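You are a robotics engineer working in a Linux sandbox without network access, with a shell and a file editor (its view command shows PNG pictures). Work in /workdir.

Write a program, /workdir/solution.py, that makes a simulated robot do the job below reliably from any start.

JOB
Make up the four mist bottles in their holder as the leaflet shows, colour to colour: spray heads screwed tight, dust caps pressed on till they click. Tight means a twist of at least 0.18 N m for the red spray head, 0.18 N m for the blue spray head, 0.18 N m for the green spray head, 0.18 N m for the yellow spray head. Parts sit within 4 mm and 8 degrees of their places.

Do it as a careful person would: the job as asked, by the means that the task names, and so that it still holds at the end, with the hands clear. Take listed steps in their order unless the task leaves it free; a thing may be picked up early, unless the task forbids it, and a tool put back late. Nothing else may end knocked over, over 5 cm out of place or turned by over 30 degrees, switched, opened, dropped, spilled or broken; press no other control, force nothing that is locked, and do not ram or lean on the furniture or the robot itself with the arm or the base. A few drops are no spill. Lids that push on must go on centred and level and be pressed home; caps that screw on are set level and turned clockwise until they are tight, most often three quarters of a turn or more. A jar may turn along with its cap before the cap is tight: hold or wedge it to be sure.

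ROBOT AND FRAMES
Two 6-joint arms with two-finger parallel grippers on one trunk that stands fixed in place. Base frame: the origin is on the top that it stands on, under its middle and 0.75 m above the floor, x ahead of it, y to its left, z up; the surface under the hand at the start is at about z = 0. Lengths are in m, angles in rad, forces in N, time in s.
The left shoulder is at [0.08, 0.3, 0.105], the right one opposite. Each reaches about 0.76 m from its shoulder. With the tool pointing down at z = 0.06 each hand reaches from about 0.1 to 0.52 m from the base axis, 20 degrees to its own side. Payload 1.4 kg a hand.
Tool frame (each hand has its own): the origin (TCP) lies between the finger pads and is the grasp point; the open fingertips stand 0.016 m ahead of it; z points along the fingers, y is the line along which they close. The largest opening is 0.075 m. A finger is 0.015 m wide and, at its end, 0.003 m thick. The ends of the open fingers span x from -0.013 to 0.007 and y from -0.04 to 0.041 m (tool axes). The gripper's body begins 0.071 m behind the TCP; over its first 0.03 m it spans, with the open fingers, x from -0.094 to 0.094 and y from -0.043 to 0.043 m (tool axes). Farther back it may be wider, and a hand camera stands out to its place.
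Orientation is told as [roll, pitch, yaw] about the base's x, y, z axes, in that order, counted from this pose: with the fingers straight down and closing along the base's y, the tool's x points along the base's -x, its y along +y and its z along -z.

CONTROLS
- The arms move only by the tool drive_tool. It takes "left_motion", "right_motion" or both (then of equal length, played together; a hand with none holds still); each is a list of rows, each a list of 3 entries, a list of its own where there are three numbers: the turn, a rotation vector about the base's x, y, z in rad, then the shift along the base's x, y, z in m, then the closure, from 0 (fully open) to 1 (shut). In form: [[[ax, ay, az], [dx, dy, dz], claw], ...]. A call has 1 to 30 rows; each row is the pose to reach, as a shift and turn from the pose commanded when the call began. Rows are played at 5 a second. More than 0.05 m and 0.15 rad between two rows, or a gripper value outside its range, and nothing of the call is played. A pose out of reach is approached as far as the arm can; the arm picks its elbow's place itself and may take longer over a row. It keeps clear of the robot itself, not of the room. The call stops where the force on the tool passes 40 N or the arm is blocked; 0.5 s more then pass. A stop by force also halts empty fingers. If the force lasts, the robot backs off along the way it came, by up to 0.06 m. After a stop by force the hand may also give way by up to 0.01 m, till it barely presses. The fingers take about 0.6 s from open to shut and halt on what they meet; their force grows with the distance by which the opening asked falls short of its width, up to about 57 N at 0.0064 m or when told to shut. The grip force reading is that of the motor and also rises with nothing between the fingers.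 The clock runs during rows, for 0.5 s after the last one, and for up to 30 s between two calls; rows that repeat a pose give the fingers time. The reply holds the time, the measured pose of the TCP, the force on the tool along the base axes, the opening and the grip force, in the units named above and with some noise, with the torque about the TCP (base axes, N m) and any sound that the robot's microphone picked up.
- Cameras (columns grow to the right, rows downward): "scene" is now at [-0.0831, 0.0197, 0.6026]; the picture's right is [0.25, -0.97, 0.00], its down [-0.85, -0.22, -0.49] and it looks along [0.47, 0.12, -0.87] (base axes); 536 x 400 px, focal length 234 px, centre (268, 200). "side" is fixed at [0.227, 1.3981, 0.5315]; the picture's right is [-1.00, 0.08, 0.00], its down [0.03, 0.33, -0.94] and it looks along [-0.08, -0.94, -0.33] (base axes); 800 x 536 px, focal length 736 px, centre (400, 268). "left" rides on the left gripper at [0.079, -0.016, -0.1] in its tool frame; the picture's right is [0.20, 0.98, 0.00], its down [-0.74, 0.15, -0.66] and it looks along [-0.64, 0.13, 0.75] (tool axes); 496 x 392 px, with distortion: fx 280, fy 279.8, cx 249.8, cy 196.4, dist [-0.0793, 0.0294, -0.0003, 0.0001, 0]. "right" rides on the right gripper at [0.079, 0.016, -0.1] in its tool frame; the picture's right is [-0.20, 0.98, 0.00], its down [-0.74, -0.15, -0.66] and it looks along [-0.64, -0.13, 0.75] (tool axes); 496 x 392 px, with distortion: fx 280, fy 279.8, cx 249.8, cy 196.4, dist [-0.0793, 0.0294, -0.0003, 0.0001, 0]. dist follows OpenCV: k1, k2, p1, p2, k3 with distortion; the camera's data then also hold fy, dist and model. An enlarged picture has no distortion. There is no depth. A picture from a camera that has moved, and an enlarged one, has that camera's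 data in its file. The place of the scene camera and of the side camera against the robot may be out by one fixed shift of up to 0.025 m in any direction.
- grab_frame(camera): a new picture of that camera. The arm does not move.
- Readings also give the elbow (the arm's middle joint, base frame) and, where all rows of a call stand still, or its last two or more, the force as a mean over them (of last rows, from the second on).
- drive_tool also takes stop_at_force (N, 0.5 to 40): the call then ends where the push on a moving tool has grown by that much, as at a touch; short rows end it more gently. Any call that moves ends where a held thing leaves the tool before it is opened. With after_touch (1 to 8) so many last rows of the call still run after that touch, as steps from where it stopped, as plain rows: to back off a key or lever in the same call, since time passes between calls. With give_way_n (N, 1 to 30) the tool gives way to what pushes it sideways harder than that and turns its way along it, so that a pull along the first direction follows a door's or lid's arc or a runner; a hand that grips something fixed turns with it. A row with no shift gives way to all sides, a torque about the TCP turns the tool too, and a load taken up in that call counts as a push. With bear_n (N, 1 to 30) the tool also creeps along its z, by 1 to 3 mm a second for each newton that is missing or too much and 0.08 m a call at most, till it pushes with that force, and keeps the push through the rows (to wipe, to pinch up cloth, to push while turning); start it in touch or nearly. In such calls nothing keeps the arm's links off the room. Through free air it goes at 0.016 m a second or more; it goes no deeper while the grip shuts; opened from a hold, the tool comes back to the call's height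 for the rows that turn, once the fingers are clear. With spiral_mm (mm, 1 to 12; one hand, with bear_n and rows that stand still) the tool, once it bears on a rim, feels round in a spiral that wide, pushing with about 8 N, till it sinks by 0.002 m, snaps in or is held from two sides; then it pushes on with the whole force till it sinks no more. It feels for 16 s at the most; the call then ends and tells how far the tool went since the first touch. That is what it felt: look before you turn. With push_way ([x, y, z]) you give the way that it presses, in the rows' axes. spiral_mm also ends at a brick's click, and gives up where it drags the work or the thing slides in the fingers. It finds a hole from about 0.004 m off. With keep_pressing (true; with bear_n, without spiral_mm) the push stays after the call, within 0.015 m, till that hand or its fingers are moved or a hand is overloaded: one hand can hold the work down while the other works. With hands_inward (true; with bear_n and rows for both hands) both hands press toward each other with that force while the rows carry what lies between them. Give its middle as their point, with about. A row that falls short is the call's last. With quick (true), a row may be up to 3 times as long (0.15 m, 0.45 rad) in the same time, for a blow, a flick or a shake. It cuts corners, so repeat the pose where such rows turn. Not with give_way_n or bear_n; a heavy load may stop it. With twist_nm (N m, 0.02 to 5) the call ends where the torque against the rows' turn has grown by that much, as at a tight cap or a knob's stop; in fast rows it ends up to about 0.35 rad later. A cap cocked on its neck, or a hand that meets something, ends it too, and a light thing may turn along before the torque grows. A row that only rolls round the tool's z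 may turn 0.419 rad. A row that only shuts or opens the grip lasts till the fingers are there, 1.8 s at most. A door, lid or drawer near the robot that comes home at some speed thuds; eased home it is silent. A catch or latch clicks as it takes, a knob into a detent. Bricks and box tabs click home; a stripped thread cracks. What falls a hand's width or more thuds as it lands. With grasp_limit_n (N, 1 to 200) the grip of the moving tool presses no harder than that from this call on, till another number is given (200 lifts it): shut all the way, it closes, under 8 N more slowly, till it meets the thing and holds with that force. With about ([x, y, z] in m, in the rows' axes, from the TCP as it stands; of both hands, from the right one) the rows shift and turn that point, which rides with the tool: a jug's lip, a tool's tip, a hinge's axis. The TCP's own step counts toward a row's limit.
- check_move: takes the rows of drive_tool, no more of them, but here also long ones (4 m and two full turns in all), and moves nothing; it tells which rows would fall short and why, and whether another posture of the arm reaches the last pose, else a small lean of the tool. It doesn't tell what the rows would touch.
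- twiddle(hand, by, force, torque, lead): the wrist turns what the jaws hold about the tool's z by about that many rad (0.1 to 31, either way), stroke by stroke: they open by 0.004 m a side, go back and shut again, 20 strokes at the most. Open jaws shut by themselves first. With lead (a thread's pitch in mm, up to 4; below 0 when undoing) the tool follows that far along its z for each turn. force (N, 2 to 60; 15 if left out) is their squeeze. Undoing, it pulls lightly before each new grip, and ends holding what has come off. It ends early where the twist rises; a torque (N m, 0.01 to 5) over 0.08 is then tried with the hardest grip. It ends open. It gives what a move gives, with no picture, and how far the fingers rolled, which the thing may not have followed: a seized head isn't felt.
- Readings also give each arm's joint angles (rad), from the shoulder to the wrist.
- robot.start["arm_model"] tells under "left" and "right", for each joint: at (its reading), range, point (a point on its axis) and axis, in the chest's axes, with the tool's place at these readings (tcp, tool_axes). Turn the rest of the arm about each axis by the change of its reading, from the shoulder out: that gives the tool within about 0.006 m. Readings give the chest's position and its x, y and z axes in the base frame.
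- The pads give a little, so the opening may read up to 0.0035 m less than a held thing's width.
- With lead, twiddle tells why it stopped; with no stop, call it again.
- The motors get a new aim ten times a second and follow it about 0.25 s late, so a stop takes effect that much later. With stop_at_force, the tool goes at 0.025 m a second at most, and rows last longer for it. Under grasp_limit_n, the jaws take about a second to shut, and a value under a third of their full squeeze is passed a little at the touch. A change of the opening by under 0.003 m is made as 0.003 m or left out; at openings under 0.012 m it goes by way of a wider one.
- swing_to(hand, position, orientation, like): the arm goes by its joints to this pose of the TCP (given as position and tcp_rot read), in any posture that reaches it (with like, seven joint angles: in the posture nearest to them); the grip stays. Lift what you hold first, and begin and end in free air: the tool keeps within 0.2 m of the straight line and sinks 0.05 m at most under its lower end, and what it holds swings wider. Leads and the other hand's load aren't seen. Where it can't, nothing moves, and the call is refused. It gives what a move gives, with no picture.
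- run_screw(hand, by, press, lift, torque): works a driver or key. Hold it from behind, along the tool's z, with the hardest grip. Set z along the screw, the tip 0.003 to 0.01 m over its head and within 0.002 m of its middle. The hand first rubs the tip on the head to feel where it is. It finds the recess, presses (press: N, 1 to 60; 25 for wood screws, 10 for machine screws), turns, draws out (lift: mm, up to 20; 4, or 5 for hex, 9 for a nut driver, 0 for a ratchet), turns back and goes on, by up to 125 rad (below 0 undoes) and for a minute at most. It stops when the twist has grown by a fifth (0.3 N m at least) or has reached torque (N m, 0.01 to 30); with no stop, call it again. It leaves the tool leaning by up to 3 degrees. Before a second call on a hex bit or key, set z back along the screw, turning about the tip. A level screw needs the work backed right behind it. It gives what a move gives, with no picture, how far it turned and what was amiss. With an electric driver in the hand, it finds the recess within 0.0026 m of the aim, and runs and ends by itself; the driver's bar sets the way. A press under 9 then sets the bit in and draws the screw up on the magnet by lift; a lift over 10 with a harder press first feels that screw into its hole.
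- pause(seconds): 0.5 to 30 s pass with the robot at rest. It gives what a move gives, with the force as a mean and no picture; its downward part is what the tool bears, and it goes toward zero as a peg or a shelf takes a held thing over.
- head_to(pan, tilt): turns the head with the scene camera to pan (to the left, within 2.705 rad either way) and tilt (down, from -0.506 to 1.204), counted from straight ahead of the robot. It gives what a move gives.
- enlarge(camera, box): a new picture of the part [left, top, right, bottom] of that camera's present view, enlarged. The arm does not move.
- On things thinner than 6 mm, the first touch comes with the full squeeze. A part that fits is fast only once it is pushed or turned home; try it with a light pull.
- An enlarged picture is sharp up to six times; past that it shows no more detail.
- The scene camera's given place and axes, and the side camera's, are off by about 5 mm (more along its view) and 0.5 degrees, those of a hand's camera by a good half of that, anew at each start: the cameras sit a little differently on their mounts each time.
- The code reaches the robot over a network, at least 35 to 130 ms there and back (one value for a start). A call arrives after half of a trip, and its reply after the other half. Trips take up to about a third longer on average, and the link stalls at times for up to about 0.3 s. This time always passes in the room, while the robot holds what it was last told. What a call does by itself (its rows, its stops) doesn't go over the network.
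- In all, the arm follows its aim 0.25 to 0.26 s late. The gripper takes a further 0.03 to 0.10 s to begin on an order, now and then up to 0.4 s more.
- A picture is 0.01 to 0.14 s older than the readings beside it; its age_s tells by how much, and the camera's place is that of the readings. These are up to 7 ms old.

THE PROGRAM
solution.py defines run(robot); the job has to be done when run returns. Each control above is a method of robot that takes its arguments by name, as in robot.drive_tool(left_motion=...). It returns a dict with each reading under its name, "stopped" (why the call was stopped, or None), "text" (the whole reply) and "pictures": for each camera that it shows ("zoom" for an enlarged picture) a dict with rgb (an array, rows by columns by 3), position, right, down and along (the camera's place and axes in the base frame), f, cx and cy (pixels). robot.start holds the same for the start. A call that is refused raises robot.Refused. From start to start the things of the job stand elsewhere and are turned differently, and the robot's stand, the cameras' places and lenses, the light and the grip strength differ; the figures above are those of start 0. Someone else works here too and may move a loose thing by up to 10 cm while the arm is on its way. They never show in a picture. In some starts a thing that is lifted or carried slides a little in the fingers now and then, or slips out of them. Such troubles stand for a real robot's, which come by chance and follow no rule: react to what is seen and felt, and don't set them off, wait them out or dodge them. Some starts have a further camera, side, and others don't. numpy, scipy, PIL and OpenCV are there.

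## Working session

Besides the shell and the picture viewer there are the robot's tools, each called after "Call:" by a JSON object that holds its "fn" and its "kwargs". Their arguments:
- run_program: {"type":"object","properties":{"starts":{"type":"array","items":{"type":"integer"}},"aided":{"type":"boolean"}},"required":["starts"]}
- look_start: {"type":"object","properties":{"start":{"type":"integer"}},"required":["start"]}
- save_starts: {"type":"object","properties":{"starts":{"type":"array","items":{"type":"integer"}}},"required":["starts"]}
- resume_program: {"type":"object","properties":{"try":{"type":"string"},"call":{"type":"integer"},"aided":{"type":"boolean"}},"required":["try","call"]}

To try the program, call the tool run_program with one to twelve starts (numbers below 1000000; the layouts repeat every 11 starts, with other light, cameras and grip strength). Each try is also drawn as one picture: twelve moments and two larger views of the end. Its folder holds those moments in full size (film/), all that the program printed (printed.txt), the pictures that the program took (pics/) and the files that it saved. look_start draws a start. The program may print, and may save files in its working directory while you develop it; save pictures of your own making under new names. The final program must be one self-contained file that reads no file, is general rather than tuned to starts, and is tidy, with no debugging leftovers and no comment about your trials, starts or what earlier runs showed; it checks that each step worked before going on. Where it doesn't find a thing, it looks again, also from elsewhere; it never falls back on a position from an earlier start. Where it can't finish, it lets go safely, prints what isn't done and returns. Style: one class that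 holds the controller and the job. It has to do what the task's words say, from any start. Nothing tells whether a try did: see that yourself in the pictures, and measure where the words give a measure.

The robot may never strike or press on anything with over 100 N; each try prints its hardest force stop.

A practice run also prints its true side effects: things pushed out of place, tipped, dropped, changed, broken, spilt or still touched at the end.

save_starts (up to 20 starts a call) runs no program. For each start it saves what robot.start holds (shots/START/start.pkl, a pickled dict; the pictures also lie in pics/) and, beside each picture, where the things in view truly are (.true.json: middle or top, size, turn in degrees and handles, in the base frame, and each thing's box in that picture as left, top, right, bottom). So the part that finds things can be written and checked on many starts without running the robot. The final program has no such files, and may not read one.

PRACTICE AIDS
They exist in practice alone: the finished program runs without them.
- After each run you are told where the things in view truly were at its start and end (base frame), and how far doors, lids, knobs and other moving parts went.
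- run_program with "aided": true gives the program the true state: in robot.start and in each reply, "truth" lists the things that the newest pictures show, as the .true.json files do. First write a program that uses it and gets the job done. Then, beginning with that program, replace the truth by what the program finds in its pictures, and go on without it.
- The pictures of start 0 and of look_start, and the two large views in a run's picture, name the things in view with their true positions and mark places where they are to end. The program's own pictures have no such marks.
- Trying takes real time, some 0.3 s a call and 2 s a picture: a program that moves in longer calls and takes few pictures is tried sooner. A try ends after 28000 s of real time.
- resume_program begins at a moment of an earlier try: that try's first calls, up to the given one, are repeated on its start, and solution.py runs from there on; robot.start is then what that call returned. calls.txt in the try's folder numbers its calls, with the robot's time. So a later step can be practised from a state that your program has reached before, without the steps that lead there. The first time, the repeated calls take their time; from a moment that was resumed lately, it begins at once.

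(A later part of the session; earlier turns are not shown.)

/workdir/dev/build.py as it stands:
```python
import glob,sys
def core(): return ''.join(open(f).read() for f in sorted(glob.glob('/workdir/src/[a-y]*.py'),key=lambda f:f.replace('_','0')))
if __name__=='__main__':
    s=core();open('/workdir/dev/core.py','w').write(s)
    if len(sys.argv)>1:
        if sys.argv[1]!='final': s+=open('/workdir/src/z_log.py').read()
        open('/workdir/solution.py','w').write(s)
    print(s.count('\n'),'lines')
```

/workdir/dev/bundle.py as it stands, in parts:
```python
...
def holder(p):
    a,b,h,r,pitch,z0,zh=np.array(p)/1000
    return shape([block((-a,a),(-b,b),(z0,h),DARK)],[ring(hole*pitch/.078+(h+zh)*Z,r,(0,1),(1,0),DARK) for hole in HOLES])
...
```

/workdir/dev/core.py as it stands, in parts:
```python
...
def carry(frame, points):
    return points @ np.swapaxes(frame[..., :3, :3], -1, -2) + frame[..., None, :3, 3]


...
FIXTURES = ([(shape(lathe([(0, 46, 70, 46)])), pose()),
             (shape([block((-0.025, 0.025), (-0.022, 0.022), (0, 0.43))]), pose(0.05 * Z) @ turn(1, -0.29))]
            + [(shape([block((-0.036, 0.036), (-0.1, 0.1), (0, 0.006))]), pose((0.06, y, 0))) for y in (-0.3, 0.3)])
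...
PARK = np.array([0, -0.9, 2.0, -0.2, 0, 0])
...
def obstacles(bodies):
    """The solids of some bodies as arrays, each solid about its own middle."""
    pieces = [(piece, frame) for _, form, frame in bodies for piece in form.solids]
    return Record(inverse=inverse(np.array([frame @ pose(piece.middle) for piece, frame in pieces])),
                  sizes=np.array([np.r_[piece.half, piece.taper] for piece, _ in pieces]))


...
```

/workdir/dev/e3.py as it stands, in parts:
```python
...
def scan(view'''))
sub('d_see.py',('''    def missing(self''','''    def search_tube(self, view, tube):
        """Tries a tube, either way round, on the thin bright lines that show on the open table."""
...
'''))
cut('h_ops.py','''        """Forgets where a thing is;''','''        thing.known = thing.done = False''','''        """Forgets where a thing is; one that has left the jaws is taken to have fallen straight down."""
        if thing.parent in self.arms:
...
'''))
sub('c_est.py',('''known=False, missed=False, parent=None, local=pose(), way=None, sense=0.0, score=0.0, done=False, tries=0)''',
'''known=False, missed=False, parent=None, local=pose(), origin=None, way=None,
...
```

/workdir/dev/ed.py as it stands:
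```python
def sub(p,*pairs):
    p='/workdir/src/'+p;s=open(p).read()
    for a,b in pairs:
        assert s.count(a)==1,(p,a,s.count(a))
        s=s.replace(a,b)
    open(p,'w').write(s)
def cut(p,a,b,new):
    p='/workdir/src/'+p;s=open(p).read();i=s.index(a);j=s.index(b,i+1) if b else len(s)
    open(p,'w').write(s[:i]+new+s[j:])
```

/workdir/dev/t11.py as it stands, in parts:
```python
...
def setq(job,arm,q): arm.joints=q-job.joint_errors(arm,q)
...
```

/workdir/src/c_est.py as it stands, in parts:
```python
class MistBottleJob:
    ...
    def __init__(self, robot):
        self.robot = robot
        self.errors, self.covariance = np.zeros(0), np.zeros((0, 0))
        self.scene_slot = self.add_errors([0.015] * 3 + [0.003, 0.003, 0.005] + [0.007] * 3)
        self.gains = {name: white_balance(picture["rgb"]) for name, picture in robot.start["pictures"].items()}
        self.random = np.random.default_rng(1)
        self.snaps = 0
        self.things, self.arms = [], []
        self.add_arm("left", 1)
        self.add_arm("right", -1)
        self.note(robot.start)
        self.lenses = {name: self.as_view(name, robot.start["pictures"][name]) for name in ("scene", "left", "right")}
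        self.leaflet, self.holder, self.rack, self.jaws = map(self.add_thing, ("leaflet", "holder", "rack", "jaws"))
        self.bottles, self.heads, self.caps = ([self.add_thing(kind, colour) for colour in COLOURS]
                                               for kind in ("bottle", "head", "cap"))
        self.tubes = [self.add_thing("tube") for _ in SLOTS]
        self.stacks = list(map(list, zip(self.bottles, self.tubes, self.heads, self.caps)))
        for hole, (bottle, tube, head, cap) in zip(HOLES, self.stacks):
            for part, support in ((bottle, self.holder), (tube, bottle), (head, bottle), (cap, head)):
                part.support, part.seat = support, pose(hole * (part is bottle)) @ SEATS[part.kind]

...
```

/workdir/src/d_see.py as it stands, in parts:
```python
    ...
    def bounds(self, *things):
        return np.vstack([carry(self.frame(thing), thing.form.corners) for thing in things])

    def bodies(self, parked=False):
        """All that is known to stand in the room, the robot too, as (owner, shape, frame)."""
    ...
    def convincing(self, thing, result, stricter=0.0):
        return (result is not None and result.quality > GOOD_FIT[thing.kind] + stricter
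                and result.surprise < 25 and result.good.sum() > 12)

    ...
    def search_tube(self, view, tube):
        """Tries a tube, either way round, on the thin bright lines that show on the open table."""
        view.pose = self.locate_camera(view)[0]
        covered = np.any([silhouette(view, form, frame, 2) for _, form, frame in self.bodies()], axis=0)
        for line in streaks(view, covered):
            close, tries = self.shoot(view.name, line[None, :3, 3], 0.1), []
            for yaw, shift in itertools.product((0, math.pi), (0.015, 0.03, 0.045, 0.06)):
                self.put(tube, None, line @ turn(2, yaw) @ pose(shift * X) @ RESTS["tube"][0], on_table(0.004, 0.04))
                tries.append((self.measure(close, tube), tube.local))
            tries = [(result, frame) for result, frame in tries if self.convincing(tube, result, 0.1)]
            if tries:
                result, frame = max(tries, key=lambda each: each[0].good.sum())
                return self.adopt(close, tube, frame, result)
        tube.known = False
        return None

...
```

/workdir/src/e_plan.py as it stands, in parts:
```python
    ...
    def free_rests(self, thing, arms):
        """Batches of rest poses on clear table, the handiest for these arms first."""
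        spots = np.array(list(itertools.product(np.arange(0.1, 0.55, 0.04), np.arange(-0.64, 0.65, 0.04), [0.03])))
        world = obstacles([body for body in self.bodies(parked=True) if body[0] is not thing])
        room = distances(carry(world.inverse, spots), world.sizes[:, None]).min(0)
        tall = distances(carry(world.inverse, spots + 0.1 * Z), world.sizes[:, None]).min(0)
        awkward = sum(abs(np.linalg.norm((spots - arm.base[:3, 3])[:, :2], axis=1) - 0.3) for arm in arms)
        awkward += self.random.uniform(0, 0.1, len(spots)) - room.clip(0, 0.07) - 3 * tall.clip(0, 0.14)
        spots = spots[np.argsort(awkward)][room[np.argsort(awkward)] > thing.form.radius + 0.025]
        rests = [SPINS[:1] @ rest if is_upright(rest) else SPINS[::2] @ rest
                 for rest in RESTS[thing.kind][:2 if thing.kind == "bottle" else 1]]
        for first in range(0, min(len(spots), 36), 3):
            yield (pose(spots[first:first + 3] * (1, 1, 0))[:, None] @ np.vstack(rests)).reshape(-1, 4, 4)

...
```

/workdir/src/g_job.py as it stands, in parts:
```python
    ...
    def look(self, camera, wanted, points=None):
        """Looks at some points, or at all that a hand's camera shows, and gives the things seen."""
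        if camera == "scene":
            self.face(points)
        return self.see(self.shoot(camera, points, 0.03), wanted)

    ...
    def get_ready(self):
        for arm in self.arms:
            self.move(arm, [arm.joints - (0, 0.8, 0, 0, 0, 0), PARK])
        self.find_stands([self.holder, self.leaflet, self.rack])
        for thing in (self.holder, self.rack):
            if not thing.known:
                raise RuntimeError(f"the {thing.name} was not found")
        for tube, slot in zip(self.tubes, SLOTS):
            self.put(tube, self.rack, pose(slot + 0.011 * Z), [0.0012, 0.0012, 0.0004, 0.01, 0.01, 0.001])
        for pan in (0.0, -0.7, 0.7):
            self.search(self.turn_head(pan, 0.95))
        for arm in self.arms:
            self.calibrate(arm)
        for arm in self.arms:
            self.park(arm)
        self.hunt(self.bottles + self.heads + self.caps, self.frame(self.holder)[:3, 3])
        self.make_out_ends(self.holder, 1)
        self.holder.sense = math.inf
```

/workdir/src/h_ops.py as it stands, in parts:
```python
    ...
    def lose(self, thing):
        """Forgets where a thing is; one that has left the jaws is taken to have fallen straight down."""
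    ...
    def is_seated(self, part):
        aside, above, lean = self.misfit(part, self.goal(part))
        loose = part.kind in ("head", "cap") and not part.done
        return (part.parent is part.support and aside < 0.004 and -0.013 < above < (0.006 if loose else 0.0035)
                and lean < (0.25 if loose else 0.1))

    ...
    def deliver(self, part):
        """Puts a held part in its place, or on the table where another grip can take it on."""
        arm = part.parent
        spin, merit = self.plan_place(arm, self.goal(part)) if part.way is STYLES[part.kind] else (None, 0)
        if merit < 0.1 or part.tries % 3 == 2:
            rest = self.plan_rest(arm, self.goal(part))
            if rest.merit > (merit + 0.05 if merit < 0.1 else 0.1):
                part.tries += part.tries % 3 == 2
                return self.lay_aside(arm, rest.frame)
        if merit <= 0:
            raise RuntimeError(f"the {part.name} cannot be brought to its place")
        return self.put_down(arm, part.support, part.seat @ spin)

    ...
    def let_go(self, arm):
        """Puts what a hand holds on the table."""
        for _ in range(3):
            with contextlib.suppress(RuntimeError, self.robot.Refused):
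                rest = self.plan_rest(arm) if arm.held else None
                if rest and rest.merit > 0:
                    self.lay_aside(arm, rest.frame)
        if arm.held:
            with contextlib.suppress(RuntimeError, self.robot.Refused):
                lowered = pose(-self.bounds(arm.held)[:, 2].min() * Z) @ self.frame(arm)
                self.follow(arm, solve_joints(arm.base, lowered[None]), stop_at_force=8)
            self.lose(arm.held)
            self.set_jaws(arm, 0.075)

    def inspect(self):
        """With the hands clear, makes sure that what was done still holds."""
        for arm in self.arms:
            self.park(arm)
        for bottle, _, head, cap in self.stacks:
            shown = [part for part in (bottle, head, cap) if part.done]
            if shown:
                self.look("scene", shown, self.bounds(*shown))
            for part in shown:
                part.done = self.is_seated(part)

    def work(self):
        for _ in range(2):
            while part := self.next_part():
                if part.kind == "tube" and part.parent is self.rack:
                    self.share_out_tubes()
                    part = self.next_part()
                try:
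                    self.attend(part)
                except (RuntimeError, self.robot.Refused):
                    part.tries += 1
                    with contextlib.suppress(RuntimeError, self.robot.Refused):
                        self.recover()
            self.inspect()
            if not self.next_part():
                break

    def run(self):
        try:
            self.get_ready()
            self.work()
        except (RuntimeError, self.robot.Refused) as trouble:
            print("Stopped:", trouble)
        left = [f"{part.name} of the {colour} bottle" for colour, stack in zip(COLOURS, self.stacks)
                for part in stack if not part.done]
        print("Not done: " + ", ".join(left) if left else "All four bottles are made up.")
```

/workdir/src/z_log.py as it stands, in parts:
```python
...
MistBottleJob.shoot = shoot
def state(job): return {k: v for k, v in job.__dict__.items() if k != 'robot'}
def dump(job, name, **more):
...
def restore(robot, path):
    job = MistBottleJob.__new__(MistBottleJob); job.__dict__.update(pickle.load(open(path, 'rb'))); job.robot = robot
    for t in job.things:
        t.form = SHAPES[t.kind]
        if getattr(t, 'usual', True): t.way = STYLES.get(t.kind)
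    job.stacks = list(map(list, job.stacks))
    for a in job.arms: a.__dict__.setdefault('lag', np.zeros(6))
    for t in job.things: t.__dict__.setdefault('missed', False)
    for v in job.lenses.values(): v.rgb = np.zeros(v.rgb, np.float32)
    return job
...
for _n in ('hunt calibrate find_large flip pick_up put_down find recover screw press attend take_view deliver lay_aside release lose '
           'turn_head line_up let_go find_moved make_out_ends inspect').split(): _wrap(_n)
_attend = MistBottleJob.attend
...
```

```bash
cd /workdir/dev; export PYTHONPATH=$PYTHONPATH:/workdir/dev:/workdir; cat > e4.py <<'EOF'
from ed import *
sub('d_see.py',('if self.convincing(tube, result, 0.1)]','if self.convincing(tube, result, 0.2)]'))
sub('c_est.py',('''        self.robot = robot
''','''        self.robot, self.troubles = robot, (RuntimeError, ValueError, robot.Refused)
'''),('''        self.snaps = 0
''','''        self.snaps, self.desk = 0, None
'''))
sub('e_plan.py',('''        world = obstacles([body for body in self.bodies(parked=True) if body[0] is not thing])
''','''        spots = spots[(spots[:, :2] @ self.desk[:, :2].T + self.desk[:, 2]).max(1) < 0]
        world = obstacles([body for body in self.bodies(parked=True) if body[0] is not thing])
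'''))
sub('g_job.py',('''        self.holder.sense = math.inf
''','''        self.holder.sense = math.inf
        standing = [self.bounds(thing) for thing in self.things if thing.known]
        standing += [carry(frame, form.corners) for form, frame in FIXTURES[2:]]
        self.desk = ConvexHull(np.vstack(standing)[:, :2]).equations
'''))
s=open('/workdir/src/h_ops.py').read()
s=s.replace('contextlib.suppress(RuntimeError, self.robot.Refused)','contextlib.suppress(*self.troubles)').replace('except (RuntimeError, self.robot.Refused)','except self.troubles')
open('/workdir/src/h_ops.py','w').write(s)
sub('h_ops.py',('''                part.tries += part.tries % 3 == 2
''','''                if part.tries % 3 == 2:
                    part.tries, part.sense = part.tries + 1, 0.0
'''))
cut('h_ops.py','''            if shown:
''','''    def work(self''','''            for part in shown:
                part.missed = False
            seen = self.look("scene", shown, self.bounds(*shown)) if shown else []
            for part in shown:
                part.done = self.is_seated(part)
                if part.missed and part not in seen:
                    self.lose(part)

''')
sub('h_ops.py',('''            print("Stopped:", trouble)
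''','''            print("Stopped:", trouble)
        for step, arm in itertools.product((self.let_go, self.park), self.arms):
            with contextlib.suppress(*self.troubles):
                step(arm)
'''))
sub('z_log.py',("if k != 'robot'}","if k not in ('robot', 'troubles')}"),
("    job.stacks = list(map(list, job.stacks))\n","""    job.stacks = list(map(list, job.stacks)); job.troubles = (RuntimeError, ValueError, robot.Refused)
    if not hasattr(job, 'desk'): job.desk = np.array([[1., 0, -1]])
"""),
("'turn_head line_up","'twist see_cocked search_tube turn_head line_up"))
EOF
python e4.py; python build.py; cat t11.py
```

```text
2084 lines
import os;os.environ['OPENBLAS_NUM_THREADS']='1'
from tools import *
import re,sys,traceback
def setq(job,arm,q): arm.joints=q-job.joint_errors(arm,q)
def go(job,arm,tool):
    q=solve_joints(arm.base,tool);r=job.route(arm,q);setq(job,arm,q);return len(r)
def sim(s):
    job=state(sorted(glob.glob(f'/workdir/runs/02[0-6]*_start{s}'))[-1]+'/ck/end.pkl')
    for a in job.arms: setq(job,a,PARK.copy())
    job.stacks=list(map(list,job.stacks));print('== start',s,'layout',s%11)
    while part:=job.next_part():
        if part.kind=='tube' and not any(t.done for t in job.tubes): job.share_out_tubes();part=job.next_part()
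        t0=time.process_time();out=[];way=STYLES[part.kind]
        try:
            for k in range(3):
                arm,way,grip=job.plan_pick(part,job.goal(part));part.way=way;sp=([STYLES[part.kind]]+SPARE_STYLES[part.kind]);sp=[x is way for x in sp].index(True);T=job.frame(part)@grip;setq(job,job.other(arm),PARK.copy());arm.gap=way.opening
                m=job.rate(arm,T[None],way,job.world(arm,part))[0]
                n=go(job,arm,pose(job.standoff(arm,T,part))@T);setq(job,arm,solve_joints(arm.base,T));job.hand_over(part,arm);arm.held=part;arm.gap=way.widths[0]
                setq(job,arm,solve_joints(arm.base,pose(way.lift*Z)@T))
                spin,merit=job.plan_place(arm,job.goal(part));merit*=sp==0;out.append(f'{arm.name[0]}{"*"*sp} L{math.degrees(math.asin(np.clip(part.local[0,2],-1,1))) if part.local[2,2]<0 else 180-math.degrees(math.asin(np.clip(part.local[0,2],-1,1))):.0f} {m:.2f}/{merit:.2f} r{n}')
                goal,par,loc=job.goal(part)@spin,part.support,part.seat@spin
                if merit<.1:
                    rest=job.plan_rest(arm,job.goal(part));out.append(f'rest{rest.merit:.2f}')
                    if rest.merit>merit+.05:
                        spin,merit=job.plan_place(arm,rest.frame);goal=loc=rest.frame@spin;par=None
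                if merit<=0: raise RuntimeError('no place')
                T=goal@inverse(part.local);out.append(f'r{go(job,arm,pose(way.lift*Z)@T)}')
                setq(job,arm,solve_joints(arm.base,pose(job.standoff(arm,T,part))@T));arm.held=None;arm.gap=way.opening;job.put(part,par,loc,.1*PLAY)
                if par: break
            else: raise RuntimeError('loop')
            if part.kind=='head':
                arm,grip,ang=job.plan_strokes(part);out.append(f'screw {arm.name[0]} lean{math.degrees(math.acos(-grip[2,2])):.0f} arc{np.degrees(np.ptp(ang)):.0f}');part.local[2,3]=HEAD_HOME
            if part.kind=='cap':
                arm,grip=job.plan_press(part);out.append(f'press {arm.name[0]} lean{math.degrees(math.acos(-grip[2,2])):.0f}')
            part.done=True
        except RuntimeError as e:
            out.append('!! '+str(e));part.tries+=3
            for a in job.arms:
                if a.held: a.held=None;job.put(part,part.support,part.seat,.1*PLAY);part.done=True
                setq(job,a,PARK.copy())
        if any('*' in o or '!!' in o or 'r0' in o for o in out) or time.process_time()-t0>8 or any(float(x)<.25 for o in out for x in re.findall(r'(?: |rest)(0\.\d\d)',o)): print(f' {(part.colour or " ")[0]}{part.kind[:2]} {time.process_time()-t0:3.0f}s',*out,flush=True)
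for s in sys.argv[1:]: sim(int(s))
```

```bash
cd /workdir/dev; export PYTHONPATH=$PYTHONPATH:/workdir/dev:/workdir; python - <<'EOF'
s=open('t11.py').read()
s=s.replace("    for a in job.arms: setq(job,a,PARK.copy())\n    job.stacks","""    for a in job.arms: setq(job,a,PARK.copy())
    job.desk=ConvexHull(np.vstack([job.bounds(t) for t in job.things if t.known]+[carry(f,o.corners) for o,f in FIXTURES[2:]])[:,:2]).equations
    job.stacks""")
open('t11.py','w').write(s)
EOF
(python t11.py 55 56 57 69 59 60 > /tmp/p1.txt 2>&1 &  python t11.py 61 62 63 64 65 > /tmp/p2.txt 2>&1; wait); cat /tmp/p1.txt /tmp/p2.txt
```

```text
== start 55 layout 0
 gbo   4s l* L20 0.74/0.00 r2 rest0.95 r2 l L-20 1.00/0.98 r3 r2
 bhe   3s r* L125 0.99/0.00 r1 rest0.94 r1 r L-80 0.94/0.95 r3 r2 screw l lean25 arc120
== start 56 layout 1
== start 57 layout 2
 rhe   4s r*** L115 0.45/0.00 r2 rest0.95 r3 l L270 0.95/1.00 r1 r2 screw r lean15 arc120
 ghe   4s r*** L63 0.50/0.00 r2 rest0.94 r3 l L-80 0.94/0.94 r1 r2 screw r lean20 arc120
== start 69 layout 3
 bhe   3s l* L125 0.46/0.00 r1 rest0.90 r2 l L-70 0.91/0.90 r3 r2 screw l lean20 arc120
 rca   2s l** L180 0.77/0.00 r1 rest0.77 r2 l L-60 0.77/0.91 r2 r2 press l lean20
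== start 59 layout 4
 rhe   5s r*** L224 0.98/0.00 r2 rest0.95 r3 r L-90 0.95/0.95 r2 r2 screw l lean25 arc120
 bca   3s l* L255 0.68/0.00 r1 rest0.74 r2 l L-80 0.83/0.94 r2 r2 press l lean20
 gca   8s r** L0 0.71/0.00 r2 rest0.85 r2 r L-90 0.85/0.95 r2 r2 press r lean20
== start 60 layout 5
 ghe   4s l*** L243 0.97/0.00 r3 rest0.94 r2 l L-70 0.95/0.92 r2 r2 screw l lean15 arc130
 yca   4s l* L85 0.83/0.00 r2 rest0.79 r2 l L-80 0.79/0.93 r2 r2 press l lean20
== start 61 layout 6
== start 62 layout 7
== start 63 layout 8
== start 64 layout 9
== start 65 layout 10
 ghe   3s r* L85 0.62/0.00 r2 rest0.92 r3 r L-80 0.92/0.99 r2 r2 screw l lean25 arc120
 rca   2s l** L0 0.81/0.00 r2 rest0.87 r1 r L270 0.87/1.00 r1 r2 press l lean30
```

```bash
cd /workdir/dev; echo '{"do":"job.run()","maxfail":12}' > opts.json; python build.py dev
```

```text
2261 lines
```

Call:
{"fn": "run_program", "kwargs": {"starts": [74,75,76,77,78,79,80,81,82,83,84], "aided": true}}

```text
start 74: the program ran to its end; ended at 2210 s after 1527 calls; force stops 0; side effects: none; picture: runs/044_start74/film.png
truly, at the start (base frame, m): bottle holder middle [0.282, -0.13, 0.02], turned -90.0 degrees; red mist bottle middle [0.426, -0.15, 0.068], turned 36.0 degrees; dip tube middle [0.309, -0.407, 0.077], turned -75.0 degrees; blue mist bottle middle [0.385, 0.135, 0.068], turned -85.0 degrees; dip tube middle [0.321, -0.453, 0.077], turned -75.0 degrees; green mist bottle middle [0.203, 0.188, 0.068], turned 53.0 degrees; dip tube middle [0.334, -0.5, 0.077], turned -75.0 degrees; yellow mist bottle middle [0.183, -0.132, 0.068], turned 96.0 degrees; dip tube middle [0.346, -0.546, 0.077], turned -75.0 degrees; red spray head middle [0.021, -0.569, 0.013], turned 132.0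 degrees; red dust cap middle [0.54, -0.465, 0.012], turned 17.0 degrees; blue spray head middle [0.418, -0.283, 0.013], turned 117.0 degrees; blue dust cap middle [0.429, -0.221, 0.012], turned -145.0 degrees; green spray head middle [0.178, -0.202, 0.013], turned -102.0 degrees; green dust cap middle [0.315, -0.667, 0.012], turned 25.0 degrees; yellow spray head middle [0.185, -0.592, 0.013], turned -93.0 degrees
truly, at the end (base frame, m): bottle holder middle [0.288, -0.131, 0.02], turned -91.0 degrees; red mist bottle middle [0.289, -0.018, 0.073], turned 13.0 degrees; dip tube middle [0.287, -0.243, 0.09], turned -87.0 degrees; blue mist bottle middle [0.288, -0.092, 0.073], turned -171.0 degrees; dip tube middle [0.288, -0.091, 0.09], turned -62.0 degrees; green mist bottle middle [0.286, -0.168, 0.073], turned -47.0 degrees; dip tube middle [0.286, -0.167, 0.09], turned -82.0 degrees; yellow mist bottle middle [0.287, -0.244, 0.073], turned 41.0 degrees; dip tube middle [0.289, -0.018, 0.09], turned -29.0 degrees; red spray head middle [0.289, -0.018, 0.147], turned -35.0 degrees; red dust cap middle [0.289, -0.018, 0.159], turned 76.0 degrees; blue spray head middle [0.288, -0.092, 0.147], turned -86.0 degrees; blue dust cap middle [0.288, -0.092, 0.159], turned 65.0 degrees; green spray head middle [0.286, -0.168, 0.147], turned -76.0 degrees; green dust cap middle [0.286, -0.168, 0.159], turned 90.0 degrees; yellow spray head middle [0.287, -0.244, 0.147], turned -52.0 degrees
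All four bottles are made up.

start 75: the program ran to its end; ended at 2042 s after 1440 calls; force stops 0; side effects: none; picture: runs/044_start75/film.png
truly, at the start (base frame, m): bottle holder middle [0.185, 0.505, 0.02], turned 175.0 degrees; red mist bottle middle [0.397, 0.55, 0.068], turned -145.0 degrees; dip tube middle [0.393, 0.106, 0.077], turned -89.0 degrees; blue mist bottle middle [0.293, 0.72, 0.068], turned -133.0 degrees; dip tube middle [0.394, 0.058, 0.077], turned -89.0 degrees; green mist bottle middle [0.211, 0.871, 0.068], turned 95.0 degrees; dip tube middle [0.395, 0.01, 0.077], turned -89.0 degrees; yellow mist bottle middle [0.087, 0.663, 0.068], turned 98.0 degrees; dip tube middle [0.396, -0.038, 0.077], turned -89.0 degrees; red spray head middle [0.232, 0.391, 0.013], turned -43.0 degrees; red dust cap middle [0.313, 0.345, 0.012], turned -156.0 degrees; blue spray head middle [0.167, -0.108, 0.013], turned -123.0 degrees; blue dust cap middle [0.169, 0.088, 0.012], turned -107.0 degrees; green spray head middle [0.362, 0.323, 0.013], turned 179.0 degrees; green dust cap middle [0.253, -0.003, 0.012], turned 51.0 degrees; yellow spray head middle [0.212, 0.198, 0.013], turned -80.0 degrees
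truly, at the end (base frame, m): bottle holder middle [0.185, 0.507, 0.02], turned 175.0 degrees; red mist bottle middle [0.298, 0.499, 0.073], turned 139.0 degrees; blue mist bottle middle [0.221, 0.504, 0.073], turned 120.0 degrees; dip tube middle [0.299, 0.5, 0.09], turned -97.0 degrees; green mist bottle middle [0.147, 0.512, 0.073], turned -35.0 degrees; dip tube middle [0.072, 0.519, 0.09], turned -87.0 degrees; yellow mist bottle middle [0.072, 0.518, 0.073], turned 22.0 degrees; dip tube middle [0.147, 0.512, 0.09], turned -25.0 degrees; red spray head middle [0.298, 0.499, 0.147], turned 50.0 degrees; red dust cap middle [0.298, 0.499, 0.159], turned 155.0 degrees; blue spray head middle [0.221, 0.504, 0.147], turned 42.0 degrees; blue dust cap middle [0.221, 0.504, 0.159], turned 170.0 degrees; green spray head middle [0.147, 0.512, 0.147], turned 17.0 degrees; green dust cap middle [0.147, 0.512, 0.159], turned -179.0 degrees; yellow dust cap middle [0.072, 0.518, 0.159], turned 129.0 degrees
All four bottles are made up.

start 76: the program ran to its end; ended at 2996 s after 2273 calls; force stops 0; side effects: none; picture: runs/044_start76/film.png
truly, at the start (base frame, m): bottle holder middle [0.286, 0.22, 0.02], turned -29.0 degrees; red mist bottle middle [0.524, 0.554, 0.068], turned -59.0 degrees; dip tube middle [0.269, -0.036, 0.077], turned -150.0 degrees; blue mist bottle middle [0.584, 0.412, 0.068], turned 35.0 degrees; dip tube middle [0.228, -0.06, 0.077], turned -150.0 degrees; green mist bottle middle [0.643, 0.582, 0.068], turned -65.0 degrees; dip tube middle [0.186, -0.085, 0.077], turned -150.0 degrees; yellow mist bottle middle [0.501, 0.272, 0.068], turned 123.0 degrees; dip tube middle [0.145, -0.109, 0.077],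 turned -150.0 degrees; red spray head middle [0.281, -0.198, 0.013], turned -39.0 degrees; red dust cap middle [0.035, 0.103, 0.012], turned 168.0 degrees; blue spray head middle [0.018, -0.158, 0.013], turned 130.0 degrees; blue dust cap middle [0.099, 0.122, 0.012], turned 127.0 degrees; green spray head middle [0.054, -0.085, 0.013], turned 56.0 degrees; green dust cap middle [0.32, -0.107, 0.012], turned -88.0 degrees; yellow spray head middle [0.132, 0.184, 0.013], turned -172.0 degrees
truly, at the end (base frame, m): bottle holder middle [0.298, 0.227, 0.02], turned -32.0 degrees; red mist bottle middle [0.203, 0.288, 0.073], turned 174.0 degrees; dip tube middle [0.266, 0.247, 0.09], turned 103.0 degrees; blue mist bottle middle [0.266, 0.248, 0.073], turned -110.0 degrees; dip tube middle [0.397, 0.167, 0.09], turned 98.0 degrees; green mist bottle middle [0.332, 0.207, 0.073], turned -120.0 degrees; dip tube middle [0.204, 0.287, 0.09], turned 56.0 degrees; yellow mist bottle middle [0.396, 0.168, 0.073], turned 41.0 degrees; dip tube middle [0.333, 0.207, 0.09], turned -139.0 degrees; red spray head middle [0.203, 0.288, 0.147], turned -27.0 degrees; red dust cap middle [0.203, 0.288, 0.159], turned 104.0 degrees; blue spray head middle [0.266, 0.248, 0.147], turned -42.0 degrees; blue dust cap middle [0.266, 0.248, 0.159], turned 144.0 degrees; green spray head middle [0.332, 0.207, 0.147], turned 18.0 degrees; green dust cap middle [0.332, 0.207, 0.16], turned 123.0 degrees; yellow spray head middle [0.396, 0.168, 0.147], turned 23.0 degrees
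All four bottles are made up.

start 77: the program ran to its end; ended at 2152 s after 1531 calls; force stops 2, the hardest at 40 N; side effects: none; picture: runs/044_start77/film.png
truly, at the start (base frame, m): bottle holder middle [0.321, 0.141, 0.02], turned -90.0 degrees; red mist bottle middle [0.12, 0.133, 0.068], turned -8.0 degrees; dip tube middle [0.404, -0.169, 0.077], turned -65.0 degrees; blue mist bottle middle [0.16, 0.603, 0.068], turned 49.0 degrees; dip tube middle [0.425, -0.212, 0.077], turned -65.0 degrees; green mist bottle middle [0.121, 0.4, 0.068], turned -137.0 degrees; dip tube middle [0.445, -0.256, 0.077], turned -65.0 degrees; yellow mist bottle middle [0.209, 0.262, 0.068], turned 36.0 degrees; dip tube middle [0.465, -0.299, 0.077], turned -65.0 degrees; red spray head middle [0.423, -0.023, 0.013], turned 131.0 degrees; red dust cap middle [0.244, -0.393, 0.012], turned 89.0 degrees; blue spray head middle [0.143, -0.389, 0.013], turned -119.0 degrees; blue dust cap middle [0.319, -0.331, 0.012], turned -140.0 degrees; green spray head middle [0.194, 0.025, 0.013], turned -9.0 degrees; green dust cap middle [0.26, -0.063, 0.012], turned 169.0 degrees; yellow spray head middle [0.161, -0.124, 0.013], turned 70.0 degrees
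truly, at the end (base frame, m): bottle holder middle [0.329, 0.14, 0.02], turned -90.0 degrees; red mist bottle middle [0.33, 0.255, 0.073], turned -29.0 degrees; dip tube middle [0.33, 0.101, 0.09], turned -110.0 degrees; blue mist bottle middle [0.33, 0.179, 0.073], turned -138.0 degrees; dip tube middle [0.33, 0.255, 0.09], turned -118.0 degrees; green mist bottle middle [0.33, 0.102, 0.073], turned 42.0 degrees; dip tube middle [0.33, 0.179, 0.09], turned -121.0 degrees; yellow mist bottle middle [0.33, 0.027, 0.073], turned -37.0 degrees; dip tube middle [0.33, 0.028, 0.09], turned -98.0 degrees; red spray head middle [0.33, 0.255, 0.147], turned -71.0 degrees; red dust cap middle [0.33, 0.255, 0.159], turned 125.0 degrees; blue spray head middle [0.33, 0.179, 0.147], turned -2.0 degrees; blue dust cap middle [0.33, 0.179, 0.159], turned 95.0 degrees; green spray head middle [0.33, 0.102, 0.147], turned -44.0 degrees; green dust cap middle [0.33, 0.102, 0.159], turned 104.0 degrees; yellow spray head middle [0.33, 0.027, 0.147], turned 19.0 degrees
All four bottles are made up.

start 78: the program ran to its end; ended at 2545 s after 1717 calls; force stops 0; side effects: none; picture: runs/044_start78/film.png
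truly, at the start (base frame, m): bottle holder middle [0.282, -0.167, 0.02], turned 10.0 degrees; red mist bottle middle [0.159, -0.062, 0.068], turned -15.0 degrees; dip tube middle [0.369, -0.389, 0.077], turned -87.0 degrees; blue mist bottle middle [0.251, 0.257, 0.068], turned 1.0 degrees; dip tube middle [0.372, -0.437, 0.077], turned -87.0 degrees; green mist bottle middle [0.378, 0.07, 0.068], turned 14.0 degrees; dip tube middle [0.375, -0.485, 0.077], turned -87.0 degrees; yellow mist bottle middle [0.247, 0.167, 0.068], turned 8.0 degrees; dip tube middle [0.378, -0.533, 0.077], turned -87.0 degrees; red spray head middle [0.281, -0.479, 0.013], turned 87.0 degrees; red dust cap middle [0.281, -0.546, 0.012], turned 173.0 degrees; blue spray head middle [0.077, -0.587, 0.013], turned -102.0 degrees; blue dust cap middle [0.272, -0.65, 0.012], turned -162.0 degrees; green spray head middle [0.236, -0.294, 0.013], turned -119.0 degrees; green dust cap middle [0.229, -0.383, 0.012], turned -112.0 degrees; yellow spray head middle [0.498, -0.497, 0.013], turned -48.0 degrees
truly, at the end (base frame, m): bottle holder middle [0.285, -0.179, 0.02], turned 15.0 degrees; red mist bottle middle [0.174, -0.21, 0.073], turned -128.0 degrees; dip tube middle [0.25, -0.19, 0.09], turned -80.0 degrees; blue mist bottle middle [0.249, -0.19, 0.073], turned -138.0 degrees; dip tube middle [0.175, -0.21, 0.09], turned 116.0 degrees; green mist bottle middle [0.322, -0.17, 0.073], turned -105.0 degrees; dip tube middle [0.322, -0.17, 0.09], turned -61.0 degrees; yellow mist bottle middle [0.393, -0.144, 0.075], turned -74.0 degrees; dip tube middle [0.378, -0.533, 0.077], turned -87.0 degrees; red spray head middle [0.174, -0.21, 0.147], turned -162.0 degrees; red dust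 cap middle [0.174, -0.21, 0.159], turned 18.0 degrees; blue spray head middle [0.249, -0.19, 0.147], turned 37.0 degrees; blue dust cap middle [0.249, -0.19, 0.159], turned 162.0 degrees; green spray head middle [0.322, -0.17, 0.147], turned -74.0 degrees; green dust cap middle [0.322, -0.17, 0.159], turned 174.0 degrees; yellow spray head middle [0.498, -0.497, 0.013], turned -48.0 degrees
Not done: red spray head of the red bottle, yellow mist bottle of the yellow bottle, dip tube of the yellow bottle, yellow spray head of the yellow bottle, yellow dust cap of the yellow bottle

start 79: the program ran to its end; ended at 2133 s after 1450 calls; force stops 0; side effects: none; picture: runs/044_start79/film.png
truly, at the start (base frame, m): bottle holder middle [0.285, -0.228, 0.02], turned -85.0 degrees; red mist bottle middle [0.125, -0.094, 0.068], turned 108.0 degrees; dip tube middle [0.351, -0.504, 0.077], turned -93.0 degrees; blue mist bottle middle [0.246, 0.053, 0.068], turned -77.0 degrees; dip tube middle [0.348, -0.552, 0.077], turned -93.0 degrees; green mist bottle middle [0.082, 0.093, 0.068], turned -55.0 degrees; dip tube middle [0.346, -0.6, 0.077], turned -93.0 degrees; yellow mist bottle middle [0.129, 0.022, 0.023], turned 2.0 degrees; dip tube middle [0.343, -0.648, 0.077], turned -93.0 degrees; red spray head middle [0.428, -0.611, 0.013], turned -129.0 degrees; red dust cap middle [0.202, -0.399, 0.012], turned -11.0 degrees; blue spray head middle [0.195, -0.633, 0.013], turned 9.0 degrees; blue dust cap middle [0.142, -0.189, 0.012], turned 95.0 degrees; green spray head middle [0.359, -0.738, 0.013], turned 146.0 degrees; green dust cap middle [0.208, -0.536, 0.012], turned -168.0 degrees; yellow spray head middle [0.1, -0.441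, 0.013], turned -132.0 degrees
truly, at the end (base frame, m): bottle holder middle [0.288, -0.227, 0.02], turned -84.0 degrees; red mist bottle middle [0.276, -0.113, 0.073], turned 17.0 degrees; dip tube middle [0.277, -0.113, 0.09], turned -51.0 degrees; blue mist bottle middle [0.284, -0.188, 0.073], turned -146.0 degrees; dip tube middle [0.285, -0.188, 0.09], turned -85.0 degrees; green mist bottle middle [0.292, -0.265, 0.073], turned -151.0 degrees; dip tube middle [0.292, -0.266, 0.09], turned -96.0 degrees; yellow mist bottle middle [0.3, -0.339, 0.073], turned 79.0 degrees; dip tube middle [0.301, -0.34, 0.09], turned -90.0 degrees; red spray head middle [0.276, -0.113, 0.147], turned -143.0 degrees; red dust cap middle [0.276, -0.113, 0.159], turned 117.0 degrees; blue spray head middle [0.284, -0.188, 0.147], turned -30.0 degrees; blue dust cap middle [0.284, -0.188, 0.159], turned 73.0 degrees; green spray head middle [0.292, -0.265, 0.147], turned -79.0 degrees; green dust cap middle [0.292, -0.265, 0.159], turned 138.0 degrees; yellow spray head middle [0.3, -0.339, 0.147], turned -38.0 degrees
All four bottles are made up.

start 80: the program ran to its end; ended at 2149 s after 1443 calls; force stops 0; side effects: none; picture: runs/044_start80/film.png
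truly, at the start (base frame, m): bottle holder middle [0.282, 0.17, 0.02], turned -90.0 degrees; red mist bottle middle [0.213, 0.406, 0.068], turned 157.0 degrees; dip tube middle [0.369, -0.08, 0.077], turned -84.0 degrees; blue mist bottle middle [0.367, 0.243, 0.068], turned -170.0 degrees; dip tube middle [0.375, -0.128, 0.077], turned -84.0 degrees; green mist bottle middle [0.312, 0.494, 0.068], turned -66.0 degrees; dip tube middle [0.38, -0.176, 0.077], turned -84.0 degrees; yellow mist bottle middle [0.264, 0.591, 0.068], turned -174.0 degrees; dip tube middle [0.386, -0.224, 0.077], turned -84.0 degrees; red spray head middle [0.136, 0.17, 0.013], turned -20.0 degrees; red dust cap middle [0.392, 0.156, 0.012], turned 84.0 degrees; blue spray head middle [0.456, -0.118, 0.013], turned -30.0 degrees; blue dust cap middle [0.204, 0.125, 0.012], turned 174.0 degrees; green spray head middle [0.159, -0.325, 0.013], turned 138.0 degrees; green dust cap middle [0.371, 0.084, 0.012], turned -169.0 degrees; yellow spray head middle [0.055, -0.085, 0.013], turned -10.0 degrees
truly, at the end (base frame, m): bottle holder middle [0.294, 0.17, 0.02], turned -92.0 degrees; red mist bottle middle [0.298, 0.285, 0.073], turned 3.0 degrees; blue mist bottle middle [0.294, 0.207, 0.073], turned 102.0 degrees; dip tube middle [0.295, 0.206, 0.09], turned -98.0 degrees; green mist bottle middle [0.294, 0.131, 0.073], turned 160.0 degrees; dip tube middle [0.29, 0.056, 0.09], turned -145.0 degrees; yellow mist bottle middle [0.289, 0.057, 0.073], turned 29.0 degrees; dip tube middle [0.299, 0.285, 0.09], turned -131.0 degrees; red spray head middle [0.298, 0.285, 0.147], turned -47.0 degrees; red dust cap middle [0.298, 0.285, 0.159], turned 112.0 degrees; blue spray head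 middle [0.294, 0.207, 0.147], turned -44.0 degrees; blue dust cap middle [0.294, 0.207, 0.159], turned 107.0 degrees; green spray head middle [0.294, 0.131, 0.147], turned -22.0 degrees; green dust cap middle [0.294, 0.131, 0.159], turned 106.0 degrees; yellow spray head middle [0.289, 0.057, 0.147], turned 3.0 degrees; yellow dust cap middle [0.289, 0.057, 0.159], turned 180.0 degrees
All four bottles are made up.

start 81: the program ran to its end; ended at 2522 s after 1799 calls; force stops 17, the hardest at 40 N; side effects: none; picture: runs/044_start81/film.png
truly, at the start (base frame, m): bottle holder middle [0.274, 0.053, 0.02], turned -89.0 degrees; red mist bottle middle [0.236, 0.256, 0.068], turned 88.0 degrees; dip tube middle [0.359, -0.231, 0.077], turned -92.0 degrees; blue mist bottle middle [0.406, 0.037, 0.068], turned 10.0 degrees; dip tube middle [0.357, -0.279, 0.077], turned -92.0 degrees; green mist bottle middle [0.188, 0.425, 0.068], turned -2.0 degrees; dip tube middle [0.356, -0.327, 0.077], turned -92.0 degrees; yellow mist bottle middle [0.138, 0.102, 0.068], turned 103.0 degrees; dip tube middle [0.355, -0.375, 0.077], turned -92.0 degrees; red spray head middle [0.367, -0.142, 0.013], turned -163.0 degrees; red dust cap middle [0.246, -0.158, 0.012], turned -141.0 degrees; blue spray head middle [0.461, -0.207, 0.013], turned -106.0 degrees; blue dust cap middle [0.044, -0.141, 0.012], turned 169.0 degrees; green spray head middle [0.144, 0.029, 0.013], turned -70.0 degrees; green dust cap middle [0.166, -0.341, 0.012], turned 113.0 degrees; yellow spray head middle [0.412, -0.055, 0.013], turned -74.0 degrees
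truly, at the end (base frame, m): bottle holder middle [0.281, 0.056, 0.02], turned -92.0 degrees; red mist bottle middle [0.285, 0.169, 0.073], turned -79.0 degrees; dip tube middle [0.28, 0.02, 0.09], turned 170.0 degrees; blue mist bottle middle [0.281, 0.094, 0.073], turned -63.0 degrees; dip tube middle [0.286, 0.168, 0.09], turned -169.0 degrees; green mist bottle middle [0.28, 0.02, 0.073], turned 147.0 degrees; dip tube middle [0.282, 0.093, 0.09], turned -85.0 degrees; yellow mist bottle middle [0.279, -0.057, 0.073], turned 9.0 degrees; dip tube middle [0.279, -0.056, 0.09], turned -83.0 degrees; red spray head middle [0.285, 0.169, 0.147], turned -87.0 degrees; red dust cap middle [0.285, 0.169, 0.159], turned 25.0 degrees; blue spray head middle [0.281, 0.094, 0.147], turned -26.0 degrees; blue dust cap middle [0.281, 0.094, 0.159], turned 124.0 degrees; green spray head middle [0.28, 0.02, 0.147], turned -114.0 degrees; green dust cap middle [0.28, 0.02, 0.159], turned 83.0 degrees; yellow spray head middle [0.279, -0.057, 0.147], turned -81.0 degrees
All four bottles are made up.

start 82: the program ran to its end; ended at 2020 s after 1340 calls; force stops 0; side effects: none; picture: runs/044_start82/film.png
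truly, at the start (base frame, m): bottle holder middle [0.324, 0.195, 0.02], turned 89.0 degrees; red mist bottle middle [0.298, 0.414, 0.068], turned -153.0 degrees; dip tube middle [0.432, -0.085, 0.077], turned -90.0 degrees; blue mist bottle middle [0.09, 0.157, 0.068], turned -154.0 degrees; dip tube middle [0.433, -0.133, 0.077], turned -90.0 degrees; green mist bottle middle [0.192, 0.491, 0.068], turned 122.0 degrees; dip tube middle [0.434, -0.182, 0.077], turned -89.0 degrees; yellow mist bottle middle [0.418, 0.419, 0.068], turned 122.0 degrees; dip tube middle [0.434, -0.228, 0.077], turned -90.0 degrees; red spray head middle [0.424, 0.051, 0.013], turned -125.0 degrees; red dust cap middle [0.26, -0.141, 0.012], turned 18.0 degrees; blue spray head middle [0.179, -0.136, 0.013], turned 156.0 degrees; blue dust cap middle [0.163, 0.112, 0.012], turned -126.0 degrees; green spray head middle [0.422, 0.162, 0.013], turned 91.0 degrees; green dust cap middle [0.22, 0.012, 0.012], turned -123.0 degrees; yellow spray head middle [0.156, 0.037, 0.013], turned 161.0 degrees
truly, at the end (base frame, m): bottle holder middle [0.326, 0.195, 0.02], turned 89.0 degrees; red mist bottle middle [0.324, 0.081, 0.073], turned 75.0 degrees; dip tube middle [0.327, 0.157, 0.09], turned -116.0 degrees; blue mist bottle middle [0.326, 0.158, 0.073], turned 153.0 degrees; green mist bottle middle [0.328, 0.233, 0.073], turned -43.0 degrees; dip tube middle [0.325, 0.081, 0.09], turned -160.0 degrees; yellow mist bottle middle [0.33, 0.308, 0.073], turned 62.0 degrees; dip tube middle [0.331, 0.307, 0.09], turned -105.0 degrees; red spray head middle [0.324, 0.081, 0.147], turned 27.0 degrees; red dust cap middle [0.324, 0.081, 0.159], turned 142.0 degrees; blue spray head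 middle [0.326, 0.158, 0.147], turned -16.0 degrees; blue dust cap middle [0.326, 0.158, 0.159], turned 108.0 degrees; green spray head middle [0.328, 0.233, 0.147], turned -22.0 degrees; green dust cap middle [0.328, 0.233, 0.159], turned 109.0 degrees; yellow spray head middle [0.33, 0.308, 0.147], turned -112.0 degrees; yellow dust cap middle [0.33, 0.308, 0.159], turned 105.0 degrees
All four bottles are made up.

start 83: the program ran to its end; ended at 2313 s after 1603 calls; force stops 0; side effects: none; picture: runs/044_start83/film.png
truly, at the start (base frame, m): bottle holder middle [0.361, 0.022, 0.02], turned 97.0 degrees; red mist bottle middle [0.223, 0.397, 0.068], turned -138.0 degrees; dip tube middle [0.381, -0.288, 0.077], turned -98.0 degrees; blue mist bottle middle [0.135, 0.037, 0.068], turned -118.0 degrees; dip tube middle [0.375, -0.336, 0.077], turned -98.0 degrees; green mist bottle middle [0.355, 0.25, 0.068], turned 53.0 degrees; dip tube middle [0.369, -0.383, 0.077], turned -98.0 degrees; yellow mist bottle middle [0.2, 0.125, 0.068], turned 179.0 degrees; dip tube middle [0.362, -0.431, 0.077], turned -98.0 degrees; red spray head middle [0.26, -0.172, 0.013], turned -180.0 degrees; red dust cap middle [0.293, -0.411, 0.012], turned 136.0 degrees; blue spray head middle [0.154, -0.226, 0.013], turned -77.0 degrees; blue dust cap middle [0.092, -0.033, 0.012], turned 102.0 degrees; green spray head middle [0.346, -0.216, 0.013], turned 35.0 degrees; green dust cap middle [0.136, -0.391, 0.012], turned 33.0 degrees; yellow spray head middle [0.486, -0.251, 0.013], turned -119.0 degrees
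truly, at the end (base frame, m): bottle holder middle [0.369, 0.03, 0.02], turned 95.0 degrees; red mist bottle middle [0.379, -0.084, 0.073], turned 64.0 degrees; dip tube middle [0.38, -0.083, 0.09], turned -151.0 degrees; blue mist bottle middle [0.372, -0.009, 0.073], turned 149.0 degrees; dip tube middle [0.372, -0.008, 0.09], turned -139.0 degrees; green mist bottle middle [0.367, 0.07, 0.073], turned -33.0 degrees; dip tube middle [0.367, 0.069, 0.09], turned -127.0 degrees; yellow mist bottle middle [0.359, 0.145, 0.073], turned 128.0 degrees; dip tube middle [0.36, 0.144, 0.09], turned -89.0 degrees; red spray head middle [0.379, -0.084, 0.147], turned 24.0 degrees; red dust cap middle [0.379, -0.084, 0.159], turned 85.0 degrees; blue spray head middle [0.372, -0.009, 0.147], turned -104.0 degrees; blue dust cap middle [0.372, -0.009, 0.159], turned 75.0 degrees; green spray head middle [0.367, 0.07, 0.147], turned -52.0 degrees; green dust cap middle [0.367, 0.07, 0.159], turned 114.0 degrees; yellow spray head middle [0.359, 0.145, 0.147], turned -58.0 degrees
All four bottles are made up.

start 84: the program ran to its end; ended at 2070 s after 1428 calls; force stops 0; side effects: none; picture: runs/044_start84/film.png
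truly, at the start (base frame, m): bottle holder middle [0.287, 0.288, 0.02], turned -92.0 degrees; red mist bottle middle [0.332, 0.682, 0.068], turned -36.0 degrees; dip tube middle [0.427, -0.003, 0.077], turned -87.0 degrees; blue mist bottle middle [0.299, 0.536, 0.068], turned -126.0 degrees; dip tube middle [0.429, -0.051, 0.077], turned -87.0 degrees; green mist bottle middle [0.09, 0.497, 0.068], turned 141.0 degrees; dip tube middle [0.431, -0.099, 0.077], turned -87.0 degrees; yellow mist bottle middle [0.203, 0.399, 0.068], turned -90.0 degrees; dip tube middle [0.433, -0.147, 0.077], turned -87.0 degrees; red spray head middle [0.189, 0.146, 0.013], turned 56.0 degrees; red dust cap middle [0.384, 0.126, 0.012], turned -23.0 degrees; blue spray head middle [0.134, -0.217, 0.013], turned -47.0 degrees; blue dust cap middle [0.38, 0.25, 0.012], turned 177.0 degrees; green spray head middle [0.096, 0.118, 0.013], turned -43.0 degrees; green dust cap middle [0.247, 0.053, 0.012], turned -166.0 degrees; yellow spray head middle [0.117, -0.005, 0.013], turned -21.0 degrees
truly, at the end (base frame, m): bottle holder middle [0.289, 0.288, 0.02], turned -93.0 degrees; red mist bottle middle [0.295, 0.403, 0.073], turned -176.0 degrees; dip tube middle [0.296, 0.403, 0.09], turned -92.0 degrees; blue mist bottle middle [0.291, 0.327, 0.073], turned 180.0 degrees; dip tube middle [0.292, 0.327, 0.09], turned -60.0 degrees; green mist bottle middle [0.288, 0.251, 0.073], turned -64.0 degrees; dip tube middle [0.284, 0.173, 0.09], turned -90.0 degrees; yellow mist bottle middle [0.283, 0.174, 0.073], turned 80.0 degrees; dip tube middle [0.288, 0.251, 0.09], turned -102.0 degrees; red spray head middle [0.295, 0.403, 0.147], turned -99.0 degrees; red dust cap middle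 [0.295, 0.403, 0.159], turned 73.0 degrees; blue spray head middle [0.291, 0.327, 0.147], turned 6.0 degrees; blue dust cap middle [0.291, 0.327, 0.159], turned 62.0 degrees; green spray head middle [0.288, 0.251, 0.147], turned -23.0 degrees; green dust cap middle [0.288, 0.251, 0.159], turned 116.0 degrees; yellow spray head middle [0.283, 0.174, 0.147], turned 74.0 degrees
All four bottles are made up.
```

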